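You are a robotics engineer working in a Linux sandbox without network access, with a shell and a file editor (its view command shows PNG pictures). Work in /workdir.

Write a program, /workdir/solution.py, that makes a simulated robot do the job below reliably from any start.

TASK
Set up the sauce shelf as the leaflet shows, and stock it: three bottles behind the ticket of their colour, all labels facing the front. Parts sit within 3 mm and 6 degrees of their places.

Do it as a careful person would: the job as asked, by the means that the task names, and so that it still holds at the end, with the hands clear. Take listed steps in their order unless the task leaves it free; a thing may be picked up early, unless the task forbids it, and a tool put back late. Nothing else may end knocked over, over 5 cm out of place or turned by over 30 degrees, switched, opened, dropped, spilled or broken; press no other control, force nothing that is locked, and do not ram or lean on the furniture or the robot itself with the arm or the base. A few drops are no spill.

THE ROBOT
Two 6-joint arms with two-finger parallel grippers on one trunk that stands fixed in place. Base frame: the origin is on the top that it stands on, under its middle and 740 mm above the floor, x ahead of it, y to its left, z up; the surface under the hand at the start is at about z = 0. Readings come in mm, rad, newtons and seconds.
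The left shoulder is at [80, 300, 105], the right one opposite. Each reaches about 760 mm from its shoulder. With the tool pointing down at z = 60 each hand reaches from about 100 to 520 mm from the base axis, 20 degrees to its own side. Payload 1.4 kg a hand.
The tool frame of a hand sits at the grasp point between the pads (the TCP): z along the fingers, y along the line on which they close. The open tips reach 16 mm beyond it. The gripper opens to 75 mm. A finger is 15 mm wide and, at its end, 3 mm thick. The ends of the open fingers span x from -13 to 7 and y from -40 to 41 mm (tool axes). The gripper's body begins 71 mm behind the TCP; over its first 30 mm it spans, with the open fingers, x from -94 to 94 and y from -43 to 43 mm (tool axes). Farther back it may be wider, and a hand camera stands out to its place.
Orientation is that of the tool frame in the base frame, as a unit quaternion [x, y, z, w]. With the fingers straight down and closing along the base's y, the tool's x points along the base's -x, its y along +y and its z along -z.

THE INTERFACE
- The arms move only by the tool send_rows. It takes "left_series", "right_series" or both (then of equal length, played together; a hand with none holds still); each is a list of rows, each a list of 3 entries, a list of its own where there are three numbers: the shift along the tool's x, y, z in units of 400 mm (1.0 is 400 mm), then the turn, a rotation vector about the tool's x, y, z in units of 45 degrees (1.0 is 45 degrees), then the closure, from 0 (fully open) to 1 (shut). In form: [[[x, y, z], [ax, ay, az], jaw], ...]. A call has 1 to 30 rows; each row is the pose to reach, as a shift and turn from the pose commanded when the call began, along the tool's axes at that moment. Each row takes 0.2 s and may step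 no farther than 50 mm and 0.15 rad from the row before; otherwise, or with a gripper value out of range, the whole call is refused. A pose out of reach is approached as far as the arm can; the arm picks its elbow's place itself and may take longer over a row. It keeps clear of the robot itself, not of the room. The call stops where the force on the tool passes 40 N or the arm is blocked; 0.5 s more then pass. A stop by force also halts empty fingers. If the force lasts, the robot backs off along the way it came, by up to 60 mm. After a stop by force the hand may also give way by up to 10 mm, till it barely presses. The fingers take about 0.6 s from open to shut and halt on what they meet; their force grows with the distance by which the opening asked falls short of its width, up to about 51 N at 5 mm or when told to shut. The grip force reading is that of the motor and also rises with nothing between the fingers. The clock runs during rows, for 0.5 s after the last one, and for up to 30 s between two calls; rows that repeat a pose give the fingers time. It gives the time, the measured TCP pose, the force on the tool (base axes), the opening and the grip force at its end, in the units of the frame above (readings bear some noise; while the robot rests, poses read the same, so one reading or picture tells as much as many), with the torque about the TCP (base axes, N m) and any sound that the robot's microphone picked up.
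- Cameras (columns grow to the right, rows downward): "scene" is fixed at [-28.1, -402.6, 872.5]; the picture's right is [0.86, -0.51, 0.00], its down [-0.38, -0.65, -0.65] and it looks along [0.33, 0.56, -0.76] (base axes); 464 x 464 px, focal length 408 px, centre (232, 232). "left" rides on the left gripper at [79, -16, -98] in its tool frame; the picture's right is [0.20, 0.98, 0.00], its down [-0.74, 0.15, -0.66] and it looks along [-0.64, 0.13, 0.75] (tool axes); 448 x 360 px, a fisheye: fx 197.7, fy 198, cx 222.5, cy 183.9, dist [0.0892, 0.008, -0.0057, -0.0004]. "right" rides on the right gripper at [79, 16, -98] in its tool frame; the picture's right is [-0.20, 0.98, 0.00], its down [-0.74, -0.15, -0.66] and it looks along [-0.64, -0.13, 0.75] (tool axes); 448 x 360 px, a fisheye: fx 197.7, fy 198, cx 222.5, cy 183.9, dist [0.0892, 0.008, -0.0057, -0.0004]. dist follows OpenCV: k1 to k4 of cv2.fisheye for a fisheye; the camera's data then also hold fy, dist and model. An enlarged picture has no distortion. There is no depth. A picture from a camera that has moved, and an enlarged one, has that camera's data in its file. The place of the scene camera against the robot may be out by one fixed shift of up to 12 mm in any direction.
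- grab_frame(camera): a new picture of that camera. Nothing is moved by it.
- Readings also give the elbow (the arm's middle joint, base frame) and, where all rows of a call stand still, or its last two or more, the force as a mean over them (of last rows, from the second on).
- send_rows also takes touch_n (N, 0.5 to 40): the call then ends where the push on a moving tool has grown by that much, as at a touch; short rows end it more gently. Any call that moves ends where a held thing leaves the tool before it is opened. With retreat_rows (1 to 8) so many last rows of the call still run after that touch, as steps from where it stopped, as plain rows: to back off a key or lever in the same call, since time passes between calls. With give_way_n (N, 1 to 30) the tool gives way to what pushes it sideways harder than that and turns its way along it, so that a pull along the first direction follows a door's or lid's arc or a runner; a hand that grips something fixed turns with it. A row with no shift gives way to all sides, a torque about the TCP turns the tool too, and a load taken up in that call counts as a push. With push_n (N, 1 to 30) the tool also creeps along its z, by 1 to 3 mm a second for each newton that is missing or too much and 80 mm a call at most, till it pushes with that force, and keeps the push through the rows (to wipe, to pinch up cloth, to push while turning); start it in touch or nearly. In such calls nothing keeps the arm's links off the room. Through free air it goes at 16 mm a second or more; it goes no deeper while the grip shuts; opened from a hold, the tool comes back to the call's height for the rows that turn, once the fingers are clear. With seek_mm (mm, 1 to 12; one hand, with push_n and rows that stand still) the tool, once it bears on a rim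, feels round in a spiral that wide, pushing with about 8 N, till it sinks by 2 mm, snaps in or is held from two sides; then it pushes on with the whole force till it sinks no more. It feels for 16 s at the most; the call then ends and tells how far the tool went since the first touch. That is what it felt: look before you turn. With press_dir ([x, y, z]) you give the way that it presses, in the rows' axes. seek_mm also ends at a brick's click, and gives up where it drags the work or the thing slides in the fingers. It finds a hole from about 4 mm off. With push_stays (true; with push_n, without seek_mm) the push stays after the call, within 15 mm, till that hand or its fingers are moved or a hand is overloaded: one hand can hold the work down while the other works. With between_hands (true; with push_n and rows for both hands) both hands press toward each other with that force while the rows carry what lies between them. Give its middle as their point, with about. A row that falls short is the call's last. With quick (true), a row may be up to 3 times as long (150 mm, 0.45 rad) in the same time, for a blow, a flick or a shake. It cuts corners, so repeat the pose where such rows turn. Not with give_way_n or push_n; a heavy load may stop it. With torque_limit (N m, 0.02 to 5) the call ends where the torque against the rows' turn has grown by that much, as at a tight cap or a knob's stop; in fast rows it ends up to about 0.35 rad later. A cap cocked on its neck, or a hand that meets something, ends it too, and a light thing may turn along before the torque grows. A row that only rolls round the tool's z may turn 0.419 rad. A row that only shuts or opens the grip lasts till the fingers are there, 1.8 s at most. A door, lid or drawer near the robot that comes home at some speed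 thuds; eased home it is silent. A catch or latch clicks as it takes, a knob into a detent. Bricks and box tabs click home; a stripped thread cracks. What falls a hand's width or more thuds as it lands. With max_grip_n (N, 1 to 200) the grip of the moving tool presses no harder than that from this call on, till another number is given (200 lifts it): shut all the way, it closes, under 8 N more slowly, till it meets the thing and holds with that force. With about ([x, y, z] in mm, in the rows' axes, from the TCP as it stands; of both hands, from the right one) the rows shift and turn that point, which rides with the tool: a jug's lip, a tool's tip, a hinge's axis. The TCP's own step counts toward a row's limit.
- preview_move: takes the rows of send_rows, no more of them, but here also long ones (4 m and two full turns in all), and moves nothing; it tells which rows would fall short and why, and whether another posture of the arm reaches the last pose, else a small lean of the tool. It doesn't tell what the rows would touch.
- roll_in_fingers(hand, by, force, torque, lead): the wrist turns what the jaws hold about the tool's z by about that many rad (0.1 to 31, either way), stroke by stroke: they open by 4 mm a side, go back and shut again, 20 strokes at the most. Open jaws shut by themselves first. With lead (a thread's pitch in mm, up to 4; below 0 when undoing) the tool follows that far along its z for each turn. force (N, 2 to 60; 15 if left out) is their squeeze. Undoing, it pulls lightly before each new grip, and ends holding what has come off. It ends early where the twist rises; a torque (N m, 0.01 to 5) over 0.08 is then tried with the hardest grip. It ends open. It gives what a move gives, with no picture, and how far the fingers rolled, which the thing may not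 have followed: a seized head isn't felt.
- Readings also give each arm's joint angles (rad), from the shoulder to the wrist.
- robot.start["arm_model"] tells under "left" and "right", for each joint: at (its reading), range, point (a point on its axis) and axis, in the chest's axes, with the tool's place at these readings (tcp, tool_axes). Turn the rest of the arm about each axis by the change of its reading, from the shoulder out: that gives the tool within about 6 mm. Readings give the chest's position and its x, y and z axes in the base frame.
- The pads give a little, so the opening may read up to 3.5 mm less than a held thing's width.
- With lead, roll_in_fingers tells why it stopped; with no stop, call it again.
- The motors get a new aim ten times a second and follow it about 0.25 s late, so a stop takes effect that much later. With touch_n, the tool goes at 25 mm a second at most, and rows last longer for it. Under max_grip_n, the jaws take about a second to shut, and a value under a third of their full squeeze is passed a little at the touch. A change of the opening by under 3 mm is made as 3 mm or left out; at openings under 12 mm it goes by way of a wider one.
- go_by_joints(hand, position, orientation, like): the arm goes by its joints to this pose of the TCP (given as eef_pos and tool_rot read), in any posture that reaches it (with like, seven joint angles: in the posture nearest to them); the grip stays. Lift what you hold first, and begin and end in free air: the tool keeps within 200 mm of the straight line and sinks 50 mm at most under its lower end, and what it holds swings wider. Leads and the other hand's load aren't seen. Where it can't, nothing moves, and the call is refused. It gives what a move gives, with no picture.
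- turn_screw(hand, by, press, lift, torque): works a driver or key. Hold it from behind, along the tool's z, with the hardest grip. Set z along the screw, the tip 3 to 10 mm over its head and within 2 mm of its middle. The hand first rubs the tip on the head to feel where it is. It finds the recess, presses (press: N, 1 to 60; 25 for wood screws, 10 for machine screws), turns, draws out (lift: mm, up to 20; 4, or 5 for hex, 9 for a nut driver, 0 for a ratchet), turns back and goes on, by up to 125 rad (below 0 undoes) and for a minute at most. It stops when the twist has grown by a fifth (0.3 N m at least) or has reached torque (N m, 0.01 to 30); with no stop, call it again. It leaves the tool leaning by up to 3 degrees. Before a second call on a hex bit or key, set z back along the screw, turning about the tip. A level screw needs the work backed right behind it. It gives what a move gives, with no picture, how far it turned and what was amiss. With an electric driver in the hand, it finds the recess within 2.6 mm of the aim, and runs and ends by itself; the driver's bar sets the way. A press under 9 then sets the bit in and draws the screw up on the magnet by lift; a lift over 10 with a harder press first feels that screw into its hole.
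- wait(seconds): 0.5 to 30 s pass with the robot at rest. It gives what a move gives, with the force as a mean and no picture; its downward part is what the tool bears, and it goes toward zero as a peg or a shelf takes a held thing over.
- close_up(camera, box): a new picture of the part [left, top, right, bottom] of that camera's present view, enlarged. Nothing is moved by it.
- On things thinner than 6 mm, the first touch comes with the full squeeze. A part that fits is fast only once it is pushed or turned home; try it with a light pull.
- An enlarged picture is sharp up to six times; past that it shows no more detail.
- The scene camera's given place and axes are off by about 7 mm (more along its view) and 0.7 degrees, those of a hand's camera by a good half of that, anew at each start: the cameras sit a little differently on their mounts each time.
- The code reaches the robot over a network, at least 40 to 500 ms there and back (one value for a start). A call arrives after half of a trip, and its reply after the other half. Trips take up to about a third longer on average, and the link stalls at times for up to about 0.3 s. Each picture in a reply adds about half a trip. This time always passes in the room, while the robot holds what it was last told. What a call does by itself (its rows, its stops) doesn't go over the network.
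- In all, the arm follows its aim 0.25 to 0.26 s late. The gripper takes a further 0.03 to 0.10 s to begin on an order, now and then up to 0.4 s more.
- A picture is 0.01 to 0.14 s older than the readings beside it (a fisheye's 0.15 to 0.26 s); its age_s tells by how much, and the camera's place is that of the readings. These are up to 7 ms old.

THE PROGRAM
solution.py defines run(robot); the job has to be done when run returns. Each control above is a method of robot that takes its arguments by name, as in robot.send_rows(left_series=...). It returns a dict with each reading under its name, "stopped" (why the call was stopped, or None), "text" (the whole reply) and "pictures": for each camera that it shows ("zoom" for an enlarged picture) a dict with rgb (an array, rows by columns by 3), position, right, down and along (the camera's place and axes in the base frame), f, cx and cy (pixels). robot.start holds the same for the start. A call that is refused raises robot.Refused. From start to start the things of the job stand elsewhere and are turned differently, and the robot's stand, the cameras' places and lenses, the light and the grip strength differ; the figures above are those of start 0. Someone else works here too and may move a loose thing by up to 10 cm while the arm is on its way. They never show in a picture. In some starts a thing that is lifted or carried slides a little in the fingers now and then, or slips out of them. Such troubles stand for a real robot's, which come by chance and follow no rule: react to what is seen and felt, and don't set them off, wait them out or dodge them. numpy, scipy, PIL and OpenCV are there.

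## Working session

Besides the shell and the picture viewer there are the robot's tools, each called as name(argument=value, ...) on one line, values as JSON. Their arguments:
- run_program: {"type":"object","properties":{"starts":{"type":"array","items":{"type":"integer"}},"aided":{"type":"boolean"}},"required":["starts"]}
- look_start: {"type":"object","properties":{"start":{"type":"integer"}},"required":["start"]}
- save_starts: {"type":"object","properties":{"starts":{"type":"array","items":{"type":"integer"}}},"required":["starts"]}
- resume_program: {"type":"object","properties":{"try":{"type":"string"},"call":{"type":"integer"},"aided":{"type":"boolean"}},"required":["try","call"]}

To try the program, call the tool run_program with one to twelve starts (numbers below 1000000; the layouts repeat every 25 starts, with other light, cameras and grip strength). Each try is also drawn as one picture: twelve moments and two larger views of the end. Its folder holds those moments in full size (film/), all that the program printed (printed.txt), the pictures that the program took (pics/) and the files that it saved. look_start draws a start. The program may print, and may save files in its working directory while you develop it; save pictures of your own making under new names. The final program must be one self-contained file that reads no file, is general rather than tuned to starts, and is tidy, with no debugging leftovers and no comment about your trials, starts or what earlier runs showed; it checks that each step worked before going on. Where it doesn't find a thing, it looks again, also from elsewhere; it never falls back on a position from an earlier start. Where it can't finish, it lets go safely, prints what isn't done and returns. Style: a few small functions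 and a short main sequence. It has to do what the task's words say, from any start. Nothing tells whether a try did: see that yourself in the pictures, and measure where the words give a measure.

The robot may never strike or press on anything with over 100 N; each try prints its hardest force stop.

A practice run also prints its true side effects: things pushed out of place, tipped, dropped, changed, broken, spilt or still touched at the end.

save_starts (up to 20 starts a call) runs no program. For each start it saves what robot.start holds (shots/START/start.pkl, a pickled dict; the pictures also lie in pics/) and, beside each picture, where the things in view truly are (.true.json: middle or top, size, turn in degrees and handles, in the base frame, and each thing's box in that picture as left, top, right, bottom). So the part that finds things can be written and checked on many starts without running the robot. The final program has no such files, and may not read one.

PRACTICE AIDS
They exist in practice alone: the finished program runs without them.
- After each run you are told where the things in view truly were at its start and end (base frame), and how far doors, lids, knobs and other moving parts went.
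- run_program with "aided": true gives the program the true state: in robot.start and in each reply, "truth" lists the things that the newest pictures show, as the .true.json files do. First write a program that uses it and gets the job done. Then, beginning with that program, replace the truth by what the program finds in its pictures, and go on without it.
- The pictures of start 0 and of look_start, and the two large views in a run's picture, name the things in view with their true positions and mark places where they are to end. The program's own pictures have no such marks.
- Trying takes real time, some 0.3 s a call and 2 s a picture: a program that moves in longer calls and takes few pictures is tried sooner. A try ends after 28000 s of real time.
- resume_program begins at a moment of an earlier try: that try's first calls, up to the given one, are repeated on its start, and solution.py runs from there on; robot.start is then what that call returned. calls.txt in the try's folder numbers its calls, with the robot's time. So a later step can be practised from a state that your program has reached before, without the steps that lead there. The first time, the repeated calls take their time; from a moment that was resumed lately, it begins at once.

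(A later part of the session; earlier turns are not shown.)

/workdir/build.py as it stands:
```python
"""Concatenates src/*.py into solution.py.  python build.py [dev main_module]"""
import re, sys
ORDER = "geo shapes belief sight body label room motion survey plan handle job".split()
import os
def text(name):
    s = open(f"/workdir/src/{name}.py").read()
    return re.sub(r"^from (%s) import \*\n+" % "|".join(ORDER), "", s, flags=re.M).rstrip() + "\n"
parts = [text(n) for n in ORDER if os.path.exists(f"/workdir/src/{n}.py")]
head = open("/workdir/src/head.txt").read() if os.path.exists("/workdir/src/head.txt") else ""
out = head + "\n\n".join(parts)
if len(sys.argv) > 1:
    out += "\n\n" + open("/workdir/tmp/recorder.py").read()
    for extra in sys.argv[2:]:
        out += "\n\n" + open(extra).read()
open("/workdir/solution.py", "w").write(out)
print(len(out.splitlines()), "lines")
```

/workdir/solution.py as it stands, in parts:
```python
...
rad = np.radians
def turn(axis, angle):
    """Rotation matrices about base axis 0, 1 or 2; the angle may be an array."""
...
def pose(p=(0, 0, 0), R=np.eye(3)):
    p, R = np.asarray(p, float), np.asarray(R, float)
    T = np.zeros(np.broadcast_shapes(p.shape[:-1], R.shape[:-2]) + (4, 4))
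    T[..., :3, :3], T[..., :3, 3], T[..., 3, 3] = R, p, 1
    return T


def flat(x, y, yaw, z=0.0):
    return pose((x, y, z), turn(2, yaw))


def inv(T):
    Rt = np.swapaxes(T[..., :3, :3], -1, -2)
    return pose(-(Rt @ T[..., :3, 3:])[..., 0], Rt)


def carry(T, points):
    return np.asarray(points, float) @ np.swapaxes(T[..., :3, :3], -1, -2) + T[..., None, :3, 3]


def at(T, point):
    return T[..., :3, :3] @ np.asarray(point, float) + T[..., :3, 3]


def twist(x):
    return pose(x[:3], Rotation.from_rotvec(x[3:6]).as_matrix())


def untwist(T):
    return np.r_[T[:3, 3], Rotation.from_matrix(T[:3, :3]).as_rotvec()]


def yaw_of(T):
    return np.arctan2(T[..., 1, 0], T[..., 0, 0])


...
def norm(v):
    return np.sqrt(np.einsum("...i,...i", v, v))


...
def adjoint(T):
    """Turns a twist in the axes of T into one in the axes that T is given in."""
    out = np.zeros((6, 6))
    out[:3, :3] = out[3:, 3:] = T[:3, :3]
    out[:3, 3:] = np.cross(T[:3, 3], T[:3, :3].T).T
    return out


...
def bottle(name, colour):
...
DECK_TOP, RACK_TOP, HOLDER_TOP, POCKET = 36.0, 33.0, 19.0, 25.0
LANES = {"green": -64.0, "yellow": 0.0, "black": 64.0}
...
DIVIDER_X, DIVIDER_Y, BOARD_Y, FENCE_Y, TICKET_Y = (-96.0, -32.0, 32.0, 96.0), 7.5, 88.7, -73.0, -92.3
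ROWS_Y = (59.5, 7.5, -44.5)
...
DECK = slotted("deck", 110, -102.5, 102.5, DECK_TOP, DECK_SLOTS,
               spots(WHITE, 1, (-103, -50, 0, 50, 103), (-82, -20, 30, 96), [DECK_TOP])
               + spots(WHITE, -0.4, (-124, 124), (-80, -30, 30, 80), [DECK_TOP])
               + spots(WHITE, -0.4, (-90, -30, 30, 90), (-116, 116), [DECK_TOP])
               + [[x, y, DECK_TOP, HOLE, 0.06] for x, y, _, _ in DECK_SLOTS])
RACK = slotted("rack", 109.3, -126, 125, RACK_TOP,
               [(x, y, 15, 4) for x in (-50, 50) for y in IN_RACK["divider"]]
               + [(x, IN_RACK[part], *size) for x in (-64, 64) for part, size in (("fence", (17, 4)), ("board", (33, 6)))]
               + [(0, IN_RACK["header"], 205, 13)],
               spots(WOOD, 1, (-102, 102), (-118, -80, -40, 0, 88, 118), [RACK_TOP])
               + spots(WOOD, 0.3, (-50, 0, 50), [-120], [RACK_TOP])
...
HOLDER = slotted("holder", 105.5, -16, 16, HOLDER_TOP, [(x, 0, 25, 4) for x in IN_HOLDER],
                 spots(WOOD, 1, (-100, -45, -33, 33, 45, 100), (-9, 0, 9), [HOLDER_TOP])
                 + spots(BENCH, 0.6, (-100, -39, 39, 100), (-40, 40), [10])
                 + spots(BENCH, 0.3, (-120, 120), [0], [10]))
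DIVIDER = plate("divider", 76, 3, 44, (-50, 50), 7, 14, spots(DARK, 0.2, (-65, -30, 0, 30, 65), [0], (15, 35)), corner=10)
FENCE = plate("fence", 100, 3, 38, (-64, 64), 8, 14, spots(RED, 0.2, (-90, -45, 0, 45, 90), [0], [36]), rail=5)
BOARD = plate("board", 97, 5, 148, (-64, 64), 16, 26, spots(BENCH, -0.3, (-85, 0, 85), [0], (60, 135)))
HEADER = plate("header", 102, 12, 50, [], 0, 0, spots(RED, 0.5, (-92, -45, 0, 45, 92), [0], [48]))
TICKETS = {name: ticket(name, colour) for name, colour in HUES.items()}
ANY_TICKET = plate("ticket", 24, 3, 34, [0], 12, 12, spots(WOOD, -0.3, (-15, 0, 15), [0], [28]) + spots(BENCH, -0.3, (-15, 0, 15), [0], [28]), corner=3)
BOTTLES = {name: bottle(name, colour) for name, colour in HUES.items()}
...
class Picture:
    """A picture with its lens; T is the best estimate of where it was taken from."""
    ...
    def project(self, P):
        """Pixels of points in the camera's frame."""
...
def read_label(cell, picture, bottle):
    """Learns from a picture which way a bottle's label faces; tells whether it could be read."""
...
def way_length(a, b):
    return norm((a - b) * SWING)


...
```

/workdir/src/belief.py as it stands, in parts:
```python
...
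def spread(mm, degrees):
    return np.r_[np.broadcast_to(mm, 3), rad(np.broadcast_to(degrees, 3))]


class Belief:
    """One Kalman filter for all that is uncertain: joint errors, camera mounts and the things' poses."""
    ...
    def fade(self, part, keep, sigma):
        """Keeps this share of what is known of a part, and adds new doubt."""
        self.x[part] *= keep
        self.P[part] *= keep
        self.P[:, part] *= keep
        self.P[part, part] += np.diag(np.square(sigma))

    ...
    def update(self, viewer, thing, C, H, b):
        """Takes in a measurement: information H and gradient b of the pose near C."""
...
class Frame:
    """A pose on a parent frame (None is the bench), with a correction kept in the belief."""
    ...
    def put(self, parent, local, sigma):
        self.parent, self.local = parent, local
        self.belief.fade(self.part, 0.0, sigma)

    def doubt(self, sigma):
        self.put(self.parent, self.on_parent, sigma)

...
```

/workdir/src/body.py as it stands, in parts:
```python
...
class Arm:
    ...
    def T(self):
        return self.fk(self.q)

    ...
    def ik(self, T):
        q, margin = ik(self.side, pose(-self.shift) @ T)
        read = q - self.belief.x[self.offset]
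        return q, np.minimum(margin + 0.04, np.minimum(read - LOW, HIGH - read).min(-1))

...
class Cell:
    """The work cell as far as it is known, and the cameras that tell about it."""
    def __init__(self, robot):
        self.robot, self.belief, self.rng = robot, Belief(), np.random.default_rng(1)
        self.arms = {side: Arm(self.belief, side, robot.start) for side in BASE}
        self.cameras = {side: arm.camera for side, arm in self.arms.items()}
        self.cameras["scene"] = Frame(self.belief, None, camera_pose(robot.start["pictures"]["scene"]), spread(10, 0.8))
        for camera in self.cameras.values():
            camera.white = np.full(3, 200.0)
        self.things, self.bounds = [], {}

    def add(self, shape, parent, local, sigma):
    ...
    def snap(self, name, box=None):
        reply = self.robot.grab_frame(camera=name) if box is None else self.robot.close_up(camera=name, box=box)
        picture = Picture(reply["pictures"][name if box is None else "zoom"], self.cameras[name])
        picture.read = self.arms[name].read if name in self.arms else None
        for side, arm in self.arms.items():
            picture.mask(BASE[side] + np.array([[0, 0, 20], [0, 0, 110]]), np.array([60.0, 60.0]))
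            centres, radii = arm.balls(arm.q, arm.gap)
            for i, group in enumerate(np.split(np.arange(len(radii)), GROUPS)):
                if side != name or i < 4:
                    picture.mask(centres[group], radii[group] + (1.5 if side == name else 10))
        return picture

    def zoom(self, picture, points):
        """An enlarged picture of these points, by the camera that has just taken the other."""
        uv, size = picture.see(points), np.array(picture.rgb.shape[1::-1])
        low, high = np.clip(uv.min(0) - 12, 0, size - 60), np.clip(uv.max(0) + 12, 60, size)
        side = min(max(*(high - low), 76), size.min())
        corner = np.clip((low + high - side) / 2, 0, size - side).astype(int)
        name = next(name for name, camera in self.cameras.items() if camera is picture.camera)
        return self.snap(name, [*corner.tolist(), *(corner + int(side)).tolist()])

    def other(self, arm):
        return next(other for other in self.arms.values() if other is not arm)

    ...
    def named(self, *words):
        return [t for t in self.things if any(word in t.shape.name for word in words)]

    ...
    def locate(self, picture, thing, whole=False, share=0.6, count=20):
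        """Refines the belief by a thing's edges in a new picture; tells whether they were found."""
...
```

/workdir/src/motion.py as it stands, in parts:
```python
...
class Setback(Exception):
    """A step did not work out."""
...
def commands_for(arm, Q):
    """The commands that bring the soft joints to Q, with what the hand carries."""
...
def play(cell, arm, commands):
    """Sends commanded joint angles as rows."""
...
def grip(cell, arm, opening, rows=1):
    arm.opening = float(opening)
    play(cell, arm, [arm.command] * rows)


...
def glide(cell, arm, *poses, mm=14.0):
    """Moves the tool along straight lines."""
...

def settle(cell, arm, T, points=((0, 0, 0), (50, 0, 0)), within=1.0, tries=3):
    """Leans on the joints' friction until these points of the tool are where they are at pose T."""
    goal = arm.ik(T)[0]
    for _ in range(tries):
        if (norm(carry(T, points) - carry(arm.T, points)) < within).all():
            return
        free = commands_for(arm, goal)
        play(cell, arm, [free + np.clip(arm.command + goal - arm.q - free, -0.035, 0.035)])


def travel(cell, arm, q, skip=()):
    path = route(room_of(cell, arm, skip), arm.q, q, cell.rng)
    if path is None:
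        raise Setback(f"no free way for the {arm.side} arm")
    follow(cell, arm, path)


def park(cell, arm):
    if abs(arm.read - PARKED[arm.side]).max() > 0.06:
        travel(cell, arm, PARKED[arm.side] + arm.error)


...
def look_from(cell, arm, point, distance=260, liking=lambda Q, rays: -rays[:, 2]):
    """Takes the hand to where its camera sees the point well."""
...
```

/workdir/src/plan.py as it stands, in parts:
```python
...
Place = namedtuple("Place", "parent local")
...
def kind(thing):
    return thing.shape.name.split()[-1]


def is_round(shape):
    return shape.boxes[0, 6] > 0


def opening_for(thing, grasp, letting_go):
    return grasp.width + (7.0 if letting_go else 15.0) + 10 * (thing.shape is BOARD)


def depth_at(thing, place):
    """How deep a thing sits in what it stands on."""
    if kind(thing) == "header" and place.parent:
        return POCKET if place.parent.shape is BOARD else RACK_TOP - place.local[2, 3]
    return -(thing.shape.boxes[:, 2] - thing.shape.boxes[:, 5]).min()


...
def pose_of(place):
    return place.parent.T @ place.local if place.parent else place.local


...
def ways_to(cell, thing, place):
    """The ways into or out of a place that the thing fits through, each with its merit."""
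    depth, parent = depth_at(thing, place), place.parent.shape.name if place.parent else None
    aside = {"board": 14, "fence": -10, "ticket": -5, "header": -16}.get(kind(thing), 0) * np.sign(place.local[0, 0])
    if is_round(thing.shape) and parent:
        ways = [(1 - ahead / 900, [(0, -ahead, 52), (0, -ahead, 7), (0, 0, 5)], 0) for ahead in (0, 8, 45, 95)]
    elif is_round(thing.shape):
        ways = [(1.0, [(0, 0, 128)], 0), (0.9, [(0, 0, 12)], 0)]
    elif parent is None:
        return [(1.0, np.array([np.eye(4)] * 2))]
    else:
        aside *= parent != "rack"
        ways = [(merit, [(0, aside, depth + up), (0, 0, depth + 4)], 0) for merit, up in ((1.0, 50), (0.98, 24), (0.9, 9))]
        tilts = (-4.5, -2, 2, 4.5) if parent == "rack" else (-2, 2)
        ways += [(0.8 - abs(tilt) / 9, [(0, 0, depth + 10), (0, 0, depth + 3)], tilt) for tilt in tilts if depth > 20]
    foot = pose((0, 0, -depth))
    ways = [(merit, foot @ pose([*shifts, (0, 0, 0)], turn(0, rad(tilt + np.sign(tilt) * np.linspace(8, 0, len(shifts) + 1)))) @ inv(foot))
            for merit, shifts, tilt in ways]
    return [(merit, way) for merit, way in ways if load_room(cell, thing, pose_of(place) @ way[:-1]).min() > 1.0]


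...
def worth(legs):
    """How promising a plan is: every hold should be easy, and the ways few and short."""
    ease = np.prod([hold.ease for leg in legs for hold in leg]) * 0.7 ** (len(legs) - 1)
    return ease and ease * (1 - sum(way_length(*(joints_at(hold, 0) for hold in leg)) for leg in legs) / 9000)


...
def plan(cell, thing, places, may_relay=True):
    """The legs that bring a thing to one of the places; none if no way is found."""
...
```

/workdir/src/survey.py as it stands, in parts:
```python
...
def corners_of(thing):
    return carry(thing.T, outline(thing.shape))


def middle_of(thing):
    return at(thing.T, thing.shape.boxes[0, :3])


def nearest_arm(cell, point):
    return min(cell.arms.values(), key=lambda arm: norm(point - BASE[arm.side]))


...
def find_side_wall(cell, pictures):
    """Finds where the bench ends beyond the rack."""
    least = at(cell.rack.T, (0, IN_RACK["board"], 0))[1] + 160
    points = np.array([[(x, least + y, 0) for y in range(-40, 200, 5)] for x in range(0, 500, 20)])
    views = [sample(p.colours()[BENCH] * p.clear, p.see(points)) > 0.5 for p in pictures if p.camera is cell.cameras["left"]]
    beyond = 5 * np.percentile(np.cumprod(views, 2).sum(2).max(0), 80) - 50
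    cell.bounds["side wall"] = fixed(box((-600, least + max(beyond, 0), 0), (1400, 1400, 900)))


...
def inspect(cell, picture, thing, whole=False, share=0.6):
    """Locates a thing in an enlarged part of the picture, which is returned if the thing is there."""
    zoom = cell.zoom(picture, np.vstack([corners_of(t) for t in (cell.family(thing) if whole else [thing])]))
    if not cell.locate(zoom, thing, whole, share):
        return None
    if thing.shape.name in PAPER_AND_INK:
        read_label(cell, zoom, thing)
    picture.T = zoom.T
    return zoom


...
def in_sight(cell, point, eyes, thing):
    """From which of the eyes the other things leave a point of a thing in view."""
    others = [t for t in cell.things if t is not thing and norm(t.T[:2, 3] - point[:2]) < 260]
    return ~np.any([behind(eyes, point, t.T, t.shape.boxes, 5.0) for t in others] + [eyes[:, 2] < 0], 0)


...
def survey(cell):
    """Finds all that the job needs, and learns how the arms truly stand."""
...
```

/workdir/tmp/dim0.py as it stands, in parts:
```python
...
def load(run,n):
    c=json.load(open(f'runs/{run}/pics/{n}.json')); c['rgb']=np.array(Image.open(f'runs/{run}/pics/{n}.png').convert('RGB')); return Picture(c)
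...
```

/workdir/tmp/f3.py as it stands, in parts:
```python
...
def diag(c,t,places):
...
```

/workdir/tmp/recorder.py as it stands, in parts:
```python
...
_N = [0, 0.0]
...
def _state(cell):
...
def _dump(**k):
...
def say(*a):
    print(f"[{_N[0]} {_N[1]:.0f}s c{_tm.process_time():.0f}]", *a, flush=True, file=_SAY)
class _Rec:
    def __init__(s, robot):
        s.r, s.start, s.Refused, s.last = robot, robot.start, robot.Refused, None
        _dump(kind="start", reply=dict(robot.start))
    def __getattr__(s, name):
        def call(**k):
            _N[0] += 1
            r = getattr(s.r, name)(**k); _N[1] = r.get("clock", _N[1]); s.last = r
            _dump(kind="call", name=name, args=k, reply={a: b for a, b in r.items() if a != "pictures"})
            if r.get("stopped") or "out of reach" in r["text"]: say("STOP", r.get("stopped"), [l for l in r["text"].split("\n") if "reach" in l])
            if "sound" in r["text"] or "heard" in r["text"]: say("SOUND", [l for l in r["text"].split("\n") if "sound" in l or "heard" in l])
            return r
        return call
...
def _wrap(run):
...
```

```bash
cd /workdir && python - <<'EOF'
s=open('src/belief.py').read()
s=s.replace('''        """Keeps this share of what is known of a part, and adds new doubt."""''','''        """Keeps this share of what is known of a part, and adds new doubt: spreads, or a root of a covariance."""
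        sigma = np.diag(sigma) if np.ndim(sigma) == 1 else sigma''')
s=s.replace("self.P[part, part] += np.diag(np.square(sigma))","self.P[part, part] += sigma @ sigma.T")
open('src/belief.py','w').write(s)

s=open('src/body.py').read()
a=s.index('    def zoom(self'); b=s.index('    def other(self')
s=s[:a]+'''    def zoom(self, name, points):
        """A picture that is enlarged as far as it can be with these points in it."""
        lens = self.lenses[name]
        uv, size = lens.project(carry(inv(lens.camera.T), points)), np.array(lens.rgb.shape[1::-1])
        low, high = np.clip(uv.min(0) - 12, 0, size - 60), np.clip(uv.max(0) + 12, 60, size)
        side = max(*(high - low), 76)
        corner = np.clip((low + high - side) / 2, 0, size - side).astype(int)
        return self.snap(name, [*corner.tolist(), *(corner + int(side)).tolist()] if side < 300 else None)

'''+s[b:]
s=s.replace('''        self.things, self.bounds = [], {}
''','''        self.lenses = {name: Picture(robot.start["pictures"][name], camera) for name, camera in self.cameras.items()}
        self.things, self.bounds = [], {}
''')
s=s.replace('''        picture.read = self.arms[name].read if name in self.arms else None''','''        picture.name, picture.read = name, self.arms[name].read if name in self.arms else None''')
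open('src/body.py','w').write(s)

s=open('src/survey.py').read()
s=s.replace("zoom = cell.zoom(picture, np.vstack","zoom = cell.zoom(picture.name, np.vstack")
s=s.replace('if p.camera is cell.cameras["left"]]','if p.name == "left"]')
open('src/survey.py','w').write(s)

s=open('src/motion.py').read()
a=s.index('def settle('); b=s.index('def travel(')
s=s[:a]+'''def nudge(cell, arm, T, mm=6.0):
    """Moves a short way to T, leaning on the joints' friction as hard as it has taken so far."""
    goal = arm.ik(T)[0]
    free = commands_for(arm, goal)
    command = free + np.clip(arm.command + goal - arm.q - free, -0.035, 0.035)
    play(cell, arm, np.linspace(arm.command, command, 2 + int(way_length(arm.command, command) / mm))[1:])


def settle(cell, arm, T, points=((0, 0, 0), (50, 0, 0)), within=1.0, tries=3):
    """Nudges until these points of the tool are where they are at pose T."""
    for _ in range(tries):
        if (norm(carry(T, points) - carry(arm.T, points)) > within).any():
            nudge(cell, arm, T)


'''+s[b:]
open('src/motion.py','w').write(s)

s=open('src/plan.py').read()
s=s.replace('''    foot = pose((0, 0, -depth))
''','''    foot = pose((0, 0, feet_of(thing)[0, 2]))
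''')
s=s.replace('''def depth_at(thing, place):''','''def feet_of(thing):
    """The points with which a thing first meets its place."""
    boxes = thing.shape.boxes
    boxes = boxes[boxes[:, 2] - boxes[:, 5] < (boxes[:, 2] - boxes[:, 5]).min() + 1]
    return np.vstack([boxes[:, :3] + boxes[:, 3:6] * (side, 0, -1) for side in (-1, 1)])


def depth_at(thing, place):''')
s=s.replace("    return -(thing.shape.boxes[:, 2] - thing.shape.boxes[:, 5]).min()\n","    return -feet_of(thing)[0, 2]\n")
open('src/plan.py','w').write(s)
EOF
cat > src/handle.py <<'EOF'
from plan import *

FRESH_GRIP = spread((1.5, 0.6, 1.5), (0.8, 1.0, 0.8))
MAY_SLIDE = spread((2.5, 0.2, 2.5), (0.3, 2.5, 0.3))


def about_hand(arm, sigma):
    """A doubt in the axes of the tool, as one of the thing that it holds."""
    return adjoint(inv(arm.held.on_parent)) * sigma


def glance(cell, name, things, points):
    """Locates things in an enlarged picture of some points; tells whether all of them were found."""
    picture, found = cell.zoom(name, points), []
    for thing in things:
        found.append(cell.locate(picture, thing, count=14))
        if found[-1] and is_round(thing.shape):
            read_label(cell, picture, thing)
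    return all(found)


def holding(arm, grasp):
    return grasp.width - 4.5 < arm.gap < grasp.width + 2.5 and arm.gap > 1.2


def pick_up(cell, thing, hold):
    """Goes to a thing, makes sure of where it is and takes hold of it."""
    arm, giver = hold.arm, thing.parent if isinstance(thing.parent, Arm) else None
    if not giver:
        park(cell, cell.other(arm))
    arm.opening = opening_for(thing, hold.grasp, False)
    travel(cell, arm, arm.ik(thing.T @ hold.outside)[0])
    if thing.parent and not giver:
        cell.locate(cell.snap(arm.side), thing.parent, whole=True)
    if not glance(cell, arm.side, [thing], corners_of(thing)):
        raise Setback(f"the {thing.shape.name} is not where it was")
    tool = thing.T @ hold.way[-1] @ hold.grasp.tool
    settle(cell, arm, thing.T @ hold.outside, within=3.0, tries=1)
    glide(cell, arm, tool)
    settle(cell, arm, tool)
    start = thing.T
    grip(cell, arm, 0)
    if not holding(arm, hold.grasp):
        grip(cell, arm, opening_for(thing, hold.grasp, False))
        glide(cell, arm, thing.T @ hold.outside)
        raise Setback(f"the fingers did not close well on the {thing.shape.name}")
    arm.held, in_hand = thing, inv(hold.grasp.tool)
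    thing.put(arm, in_hand, adjoint(hold.grasp.tool) * FRESH_GRIP)
    return start


def lift_out(cell, arm, start, hold):
    steps = start @ hold.way[-2::-1] @ hold.grasp.tool
    glide(cell, arm, steps[0], mm=7.0)
    glide(cell, arm, *steps[1:] if len(steps) > 1 else steps)


def tool_for(arm, hold, height):
    """The tool's pose that has its load so high over its place, on the last stretch of its way."""
    last, foot = hold.way[-1], feet_of(arm.held).mean(0)
    share = height / (at(hold.way[-2], foot) - at(last, foot))[2]
    step = pose(foot) @ twist(share * untwist(inv(last @ pose(foot)) @ hold.way[-2] @ pose(foot))) @ pose(-foot)
    return pose_of(hold.place) @ last @ step @ inv(arm.held.on_parent)


def feet_off(thing, place):
    """How far the thing's feet are from where they belong, in the axes of the place."""
    return carry(inv(pose_of(place)) @ thing.T, feet_of(thing)) - feet_of(thing)


def look_at_feet(cell, arm, hold, name):
    """Locates the load and what it goes onto in one picture."""
    thing, parent = arm.held, hold.place.parent
    points = np.vstack([feet_of(thing) + (0, y, z) for y, z in ((-25, 0), (25, 0), (0, 45))])
    points = np.vstack([carry(T, points) for T in (thing.T, pose_of(hold.place))])
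    return glance(cell, name, [parent, thing] if parent else [thing], points)


def line_up(cell, arm, hold, height, within):
    """Brings the load's feet right over their places, by sight."""
    for _ in range(4):
        feet = carry(arm.held.on_parent, feet_of(arm.held))
        settle(cell, arm, tool_for(arm, hold, height), feet, within, 2)
        look_at_feet(cell, arm, hold, arm.side)
        off = feet_off(arm.held, hold.place)
        say("line up", off.round(1).tolist())
        if abs(off[:, :2]).max() < within:
            return


def wiggle(cell, arm, T, size):
    """Rubs the load round in a widening loop in the x and y of T."""
    angles = np.arange(1, 19) * 1.05
    loop = size * np.r_[np.linspace(0.3, 1, 14), 0.7, 0.5, 0.25, 0][:, None] * np.c_[0.7 * np.cos(angles), np.sin(angles), 0 * angles]
    play(cell, arm, arm.command + arm.ik(pose(loop @ T[:3, :3].T) @ arm.T)[0] - arm.q)


def insert(cell, arm, hold):
    """Lowers a plate into its slots, or the header onto the board."""
    thing, depth = arm.held, depth_at(arm.held, hold.place)

    def sunk():
        say("sunk", feet_off(thing, hold.place).round(1).tolist(), np.degrees(arm.command - commands_for(arm, arm.q)).round(1))
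        return depth - feet_off(thing, hold.place)[:, 2].max()

    for attempt in range(5):
        line_up(cell, arm, hold, depth + 3, 0.8)
        for height in (0.5, -2, -6):
            nudge(cell, arm, tool_for(arm, hold, depth + height), 3.0)
            sunk()
        if sunk() < 3.5:
            nudge(cell, arm, tool_for(arm, hold, depth - 5))
            wiggle(cell, arm, pose_of(hold.place), 4.0 + attempt)
        if sunk() > 3.5:
            nudge(cell, arm, tool_for(arm, hold, -1.0))
            thing.doubt(about_hand(arm, MAY_SLIDE / 2))
            look_at_feet(cell, arm, hold, arm.side)
            if sunk() > 0.6 * depth:
                return
        glide(cell, arm, tool_for(arm, hold, depth + 9), mm=7.0)
        thing.doubt(about_hand(arm, MAY_SLIDE / 2))
        look_at_feet(cell, arm, hold, arm.side)
        glide(cell, arm, tool_for(arm, hold, depth + 3), mm=7.0)
    raise Setback(f"the {thing.shape.name} did not go in")


def stand(cell, arm, hold):
    """Lowers a bottle until it stands."""
    if hold.place.parent:
        line_up(cell, arm, hold, 4.0, 1.0)
    for height in (1.5, -1.0, -1.5, -1.5):
        nudge(cell, arm, tool_for(arm, hold, height), 4.0)
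        say("stand", feet_off(arm.held, hold.place).round(1).tolist(), np.degrees(arm.command - commands_for(arm, arm.q)).round(1))


def bring_over(cell, hold):
    """Carries the load to where its way into a place starts, and looks at it there."""
    arm, thing = hold.arm, hold.arm.held
    travel(cell, arm, arm.ik(pose_of(hold.place) @ hold.way[0] @ inv(thing.on_parent))[0])
    thing.doubt(about_hand(arm, MAY_SLIDE))
    if hold.place.parent and not cell.locate(cell.snap(arm.side), hold.place.parent, whole=True):
        say("parent not found")
    if not glance(cell, arm.side, [thing], corners_of(thing)):
        say("load not found")


def let_go(cell, hold):
    """Opens the fingers and backs off."""
    arm, thing = hold.arm, hold.arm.held
    outside = arm.T @ inv(hold.way[-1] @ hold.grasp.tool) @ hold.outside
    arm.held = None
    play(cell, arm, [(arm.command + arm.read) / 2])
    grip(cell, arm, opening_for(thing, hold.grasp, True))
    glide(cell, arm, outside)


def put_down(cell, hold):
    """Sets the load in its place, lets go of it and looks at how it sits."""
    arm, thing, place = hold.arm, hold.arm.held, hold.place
    bring_over(cell, hold)
    glide(cell, arm, *pose_of(place) @ hold.way[:-1] @ inv(thing.on_parent), mm=10.0)
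    (stand if is_round(thing.shape) else insert)(cell, arm, hold)
    local = inv(place.parent.T) @ thing.T if place.parent else thing.T
    if is_round(thing.shape):
        thing.put(place.parent, flat(*local[:2, 3], yaw_of(local), place.local[2, 3]), spread((2, 2, 0.5), (0.1, 0.1, 2)))
    else:
        thing.put(*place, spread((0.5, 0.5, 2.0), (2.0, 1.0, 0.3)))
    let_go(cell, hold)
    if place.parent:
        cell.locate(cell.snap(arm.side), place.parent)
    if not glance(cell, arm.side, [thing], corners_of(thing)):
        say("not seen after")
    say("SITS", thing.shape.name, (untwist(inv(place.local) @ thing.on_parent) * [1, 1, 1, 57, 57, 57]).round(1))


def move(cell, thing, legs):
    """Carries out the first of the legs, and the second too if the thing is handed over between them."""
    start = pick_up(cell, thing, legs[0].pick)
    lift_out(cell, legs[0].pick.arm, start, legs[0].pick)
    if len(legs) > 1 and kind(thing) not in ("bottle", "ticket"):
        bring_over(cell, legs[0].put)
        pick_up(cell, thing, legs[1].pick)
        let_go(cell, legs[0].put)
        park(cell, legs[0].put.arm)
        legs = legs[1:]
    put_down(cell, legs[0].put)
EOF
cat > src/job.py <<'EOF'
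from handle import *

Goal = namedtuple("Goal", "name places")


def on_deck(cell, name, x, y, *yaws):
    return Goal(name, [Place(cell.deck, flat(x, y, rad(yaw), DECK_TOP)) for yaw in yaws])


def steps_of(cell):
    """The leaflet's steps; the goals within a step may be reached in any order."""
    yield [on_deck(cell, "divider", x, DIVIDER_Y, -90, 90) for x in DIVIDER_X]
    yield [on_deck(cell, "board", 0, BOARD_Y, 0, 180)]
    board, = cell.named("board")
    yield [Goal("header", [Place(board, flat(0, 0, np.pi * (board.local[0, 0] < 0), 2 * BOARD.boxes[0, 5] - POCKET))])]
    yield [on_deck(cell, "fence", 0, FENCE_Y, 0, 180)]
    yield [on_deck(cell, colour + " ticket", x, TICKET_Y, 0) for colour, x in LANES.items()]
    for y in ROWS_Y:
        yield [on_deck(cell, colour + " bottle", x, y, 0) for colour, x in LANES.items()]


def sits_in(thing, place, mm=2.5, degrees=5.0):
    off = untwist(inv(place.local) @ thing.on_parent)
    return thing.parent is place.parent and norm(off[:3]) < mm and norm(off[3:]) < rad(degrees)


def fills(thing, goal, *limits):
    return thing.shape.name == goal.name and any(sits_in(thing, place, *limits) for place in goal.places)


def find_label(cell, bottle):
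    """Looks at a bottle from one side after another until its label has been read."""
    point = middle_of(bottle)
    for angle in rad([0, 70, -70, 130, -130, 180]):
        arm, side = nearest_arm(cell, point - [0, 80, 0]), turn(2, angle)[:, 0]

        def liking(Q, rays):
            return rays @ side - 3 * abs(rays[:, 2] + 0.6) + 2 * in_sight(cell, point, point - 200 * rays, bottle)

        if not bottle.labelled and look_from(cell, arm, point, 200, liking):
            glance(cell, arm.side, [bottle], corners_of(bottle))


def do_step(cell, goals, done):
    """Fills the goals, the easiest first."""
    relayed = []
    for _ in range(4 * len(goals)):
        left = [goal for goal in goals if not any(fills(thing, goal) for thing in cell.things)]
        if not left:
            break
        mark(cell)
        options = []
        for goal in left:
            things = [t for t in cell.named(goal.name) if t not in done and not any(fills(t, other) for other in goals)]
            things = [t for t in things if fills(t, goal, 20, 180)] or [t for t in things if t in relayed] or things
            for thing in things:
                if is_round(thing.shape):
                    find_label(cell, thing)
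                options.append((thing, plan(cell, thing, goal.places, relayed.count(thing) < 2)))
        thing, legs = max(options, key=lambda option: (worth(option[1]) + (option[0] in relayed)) if option[1] else -1)
        if not legs:
            raise Setback(f"no way was found to bring the {thing.shape.name} to its place")
        say("PLAN", thing.shape.name, [(h.arm.side, round(h.ease, 2), h.grasp.tool[:3, 3].round(), round(np.degrees(np.arctan2(-h.grasp.tool[2, 0], -h.grasp.tool[2, 2]))), len(h.way)) for leg in legs for h in leg])
        move(cell, thing, legs)
        relayed += [thing] * (len(legs) - 1)
    done += [thing for thing in cell.things if any(fills(thing, goal) for goal in goals)]


def set_up(cell):
    done = []
    for goals in steps_of(cell):
        do_step(cell, goals, done)
    for arm in cell.arms.values():
        park(cell, arm)


def run(robot):
    cell = Cell(robot)
    survey(cell)
    set_up(cell)
EOF
python - <<'EOF'
s=open('/workdir/tmp/recorder.py').read()
s=s.replace("class _Rec:",'''def mark(cell):
    _dump(kind="mark", state=_state(cell)); say("MARK")
class _Rec:''')
open('/workdir/tmp/recorder.py','w').write(s)
EOF
cat > tmp/resume.py <<'EOF'
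"""python tmp/resume.py RUN CALL [extra.py]: dev build that goes on from the mark at that call."""
import sys,pickle,base64,zlib,subprocess,glob,numpy as np
run=glob.glob(f'/workdir/runs/{sys.argv[1]}')[0]; L=[]
with open(run+'/log.pkl','rb') as f:
    try:
        while True: L.append(pickle.load(f))
    except (EOFError,pickle.UnpicklingError): pass
marks=[l for l in L if l['kind']=='mark']; print('marks',[l['call'] for l in marks])
m=[l for l in marks if l['call']==int(sys.argv[2])][0]; start=dict(L[0]['reply']); start.pop('truth',None)
start['pictures']={k:dict(p,rgb=np.zeros_like(p['rgb'])) for k,p in start['pictures'].items()}
blob=base64.b64encode(zlib.compress(pickle.dumps((start,m['state'],m['call'])))).decode()
open('/workdir/tmp/_resume.py','w').write(f'''
import base64 as _b, zlib as _z
def _restore(robot):
    start, S, _N[0] = _pk.loads(_z.decompress(_b.b64decode("{blob}")))
    class R:
        Refused = robot.Refused
        def __getattr__(s, n): return getattr(robot, n)
    r = R(); r.start = start; c = Cell(r)
    SH = {{s.name: s for s in [DECK, RACK, HOLDER, DIVIDER, FENCE, BOARD, HEADER, ANY_TICKET, *TICKETS.values(), *BOTTLES.values()]}}
    c.belief.x, c.belief.P, c.bounds = S["x"].copy(), S["P"].copy(), dict(S["bounds"])
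    for d in S["things"]:
        f = Frame(Belief(), None, d["local"], np.zeros(6), SH[d["name"]]); f.belief, f.part = c.belief, d["part"]; vars(f).update(d["extra"]); c.things.append(f)
    for f, d in zip(c.things, S["things"]): f.parent = None if d["parent"] is None else c.arms[d["parent"]] if isinstance(d["parent"], str) else c.things[d["parent"]]
    for k, d in S["cams"].items(): c.cameras[k].white, c.cameras[k].local = d["white"], d["local"]
    for k, d in S["arms"].items(): a = c.arms[k]; vars(a).update(d); a.held = None if d["held"] is None else c.things[d["held"]]
    c.deck, c.rack, c.holder = (next(t for t in c.things if t.shape is sh) for sh in (DECK, RACK, HOLDER))
    return c
def run(robot): set_up(_restore(robot))
run = _wrap(run)
''')
subprocess.run(['python','/workdir/build.py','dev','/workdir/tmp/_resume.py',*sys.argv[3:]])
EOF
cat > tmp/only.py <<'EOF'
_steps = steps_of
def steps_of(cell): return itertools.islice(_steps(cell), 2)
EOF
python build.py dev tmp/only.py && python -c "
import ast;ast.parse(open('solution.py').read())" && cd /tmp && time python -c "
exec(open('/workdir/solution.py').read())"; tail -5 /workdir/runs/017_start5/calls.txt; grep -c . /workdir/runs/017_start5/calls.txt; tail -20 /workdir/runs/017_start5/say.txt | head -3
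```

```text
1989 lines
83 156.3 s send_rows
84 156.4 s grab_frame
85 156.6 s close_up
86 157.0 s close_up
87 157.4 s close_up
87
[87 156s c17] END holder [137.8  32.8   0. ] 70.1
[87 156s c17] END divider [227.6 372.6  33. ] 5.3
[87 156s c17] END divider [224.4 406.5  33. ] 5.3
real	0m3.142s
user	0m3.127s
sys	0m0.092s
```

```bash
cd /workdir && ls && wc -l src/*.py
```

```text
build.py
old
pics
runs
shots
solution.py
src
start0
tmp
   71 src/belief.py
  190 src/body.py
  158 src/geo.py
  186 src/handle.py
   80 src/job.py
   80 src/label.py
  142 src/motion.py
  234 src/plan.py
  129 src/room.py
  143 src/shapes.py
  261 src/sight.py
  257 src/survey.py
 1931 total
```

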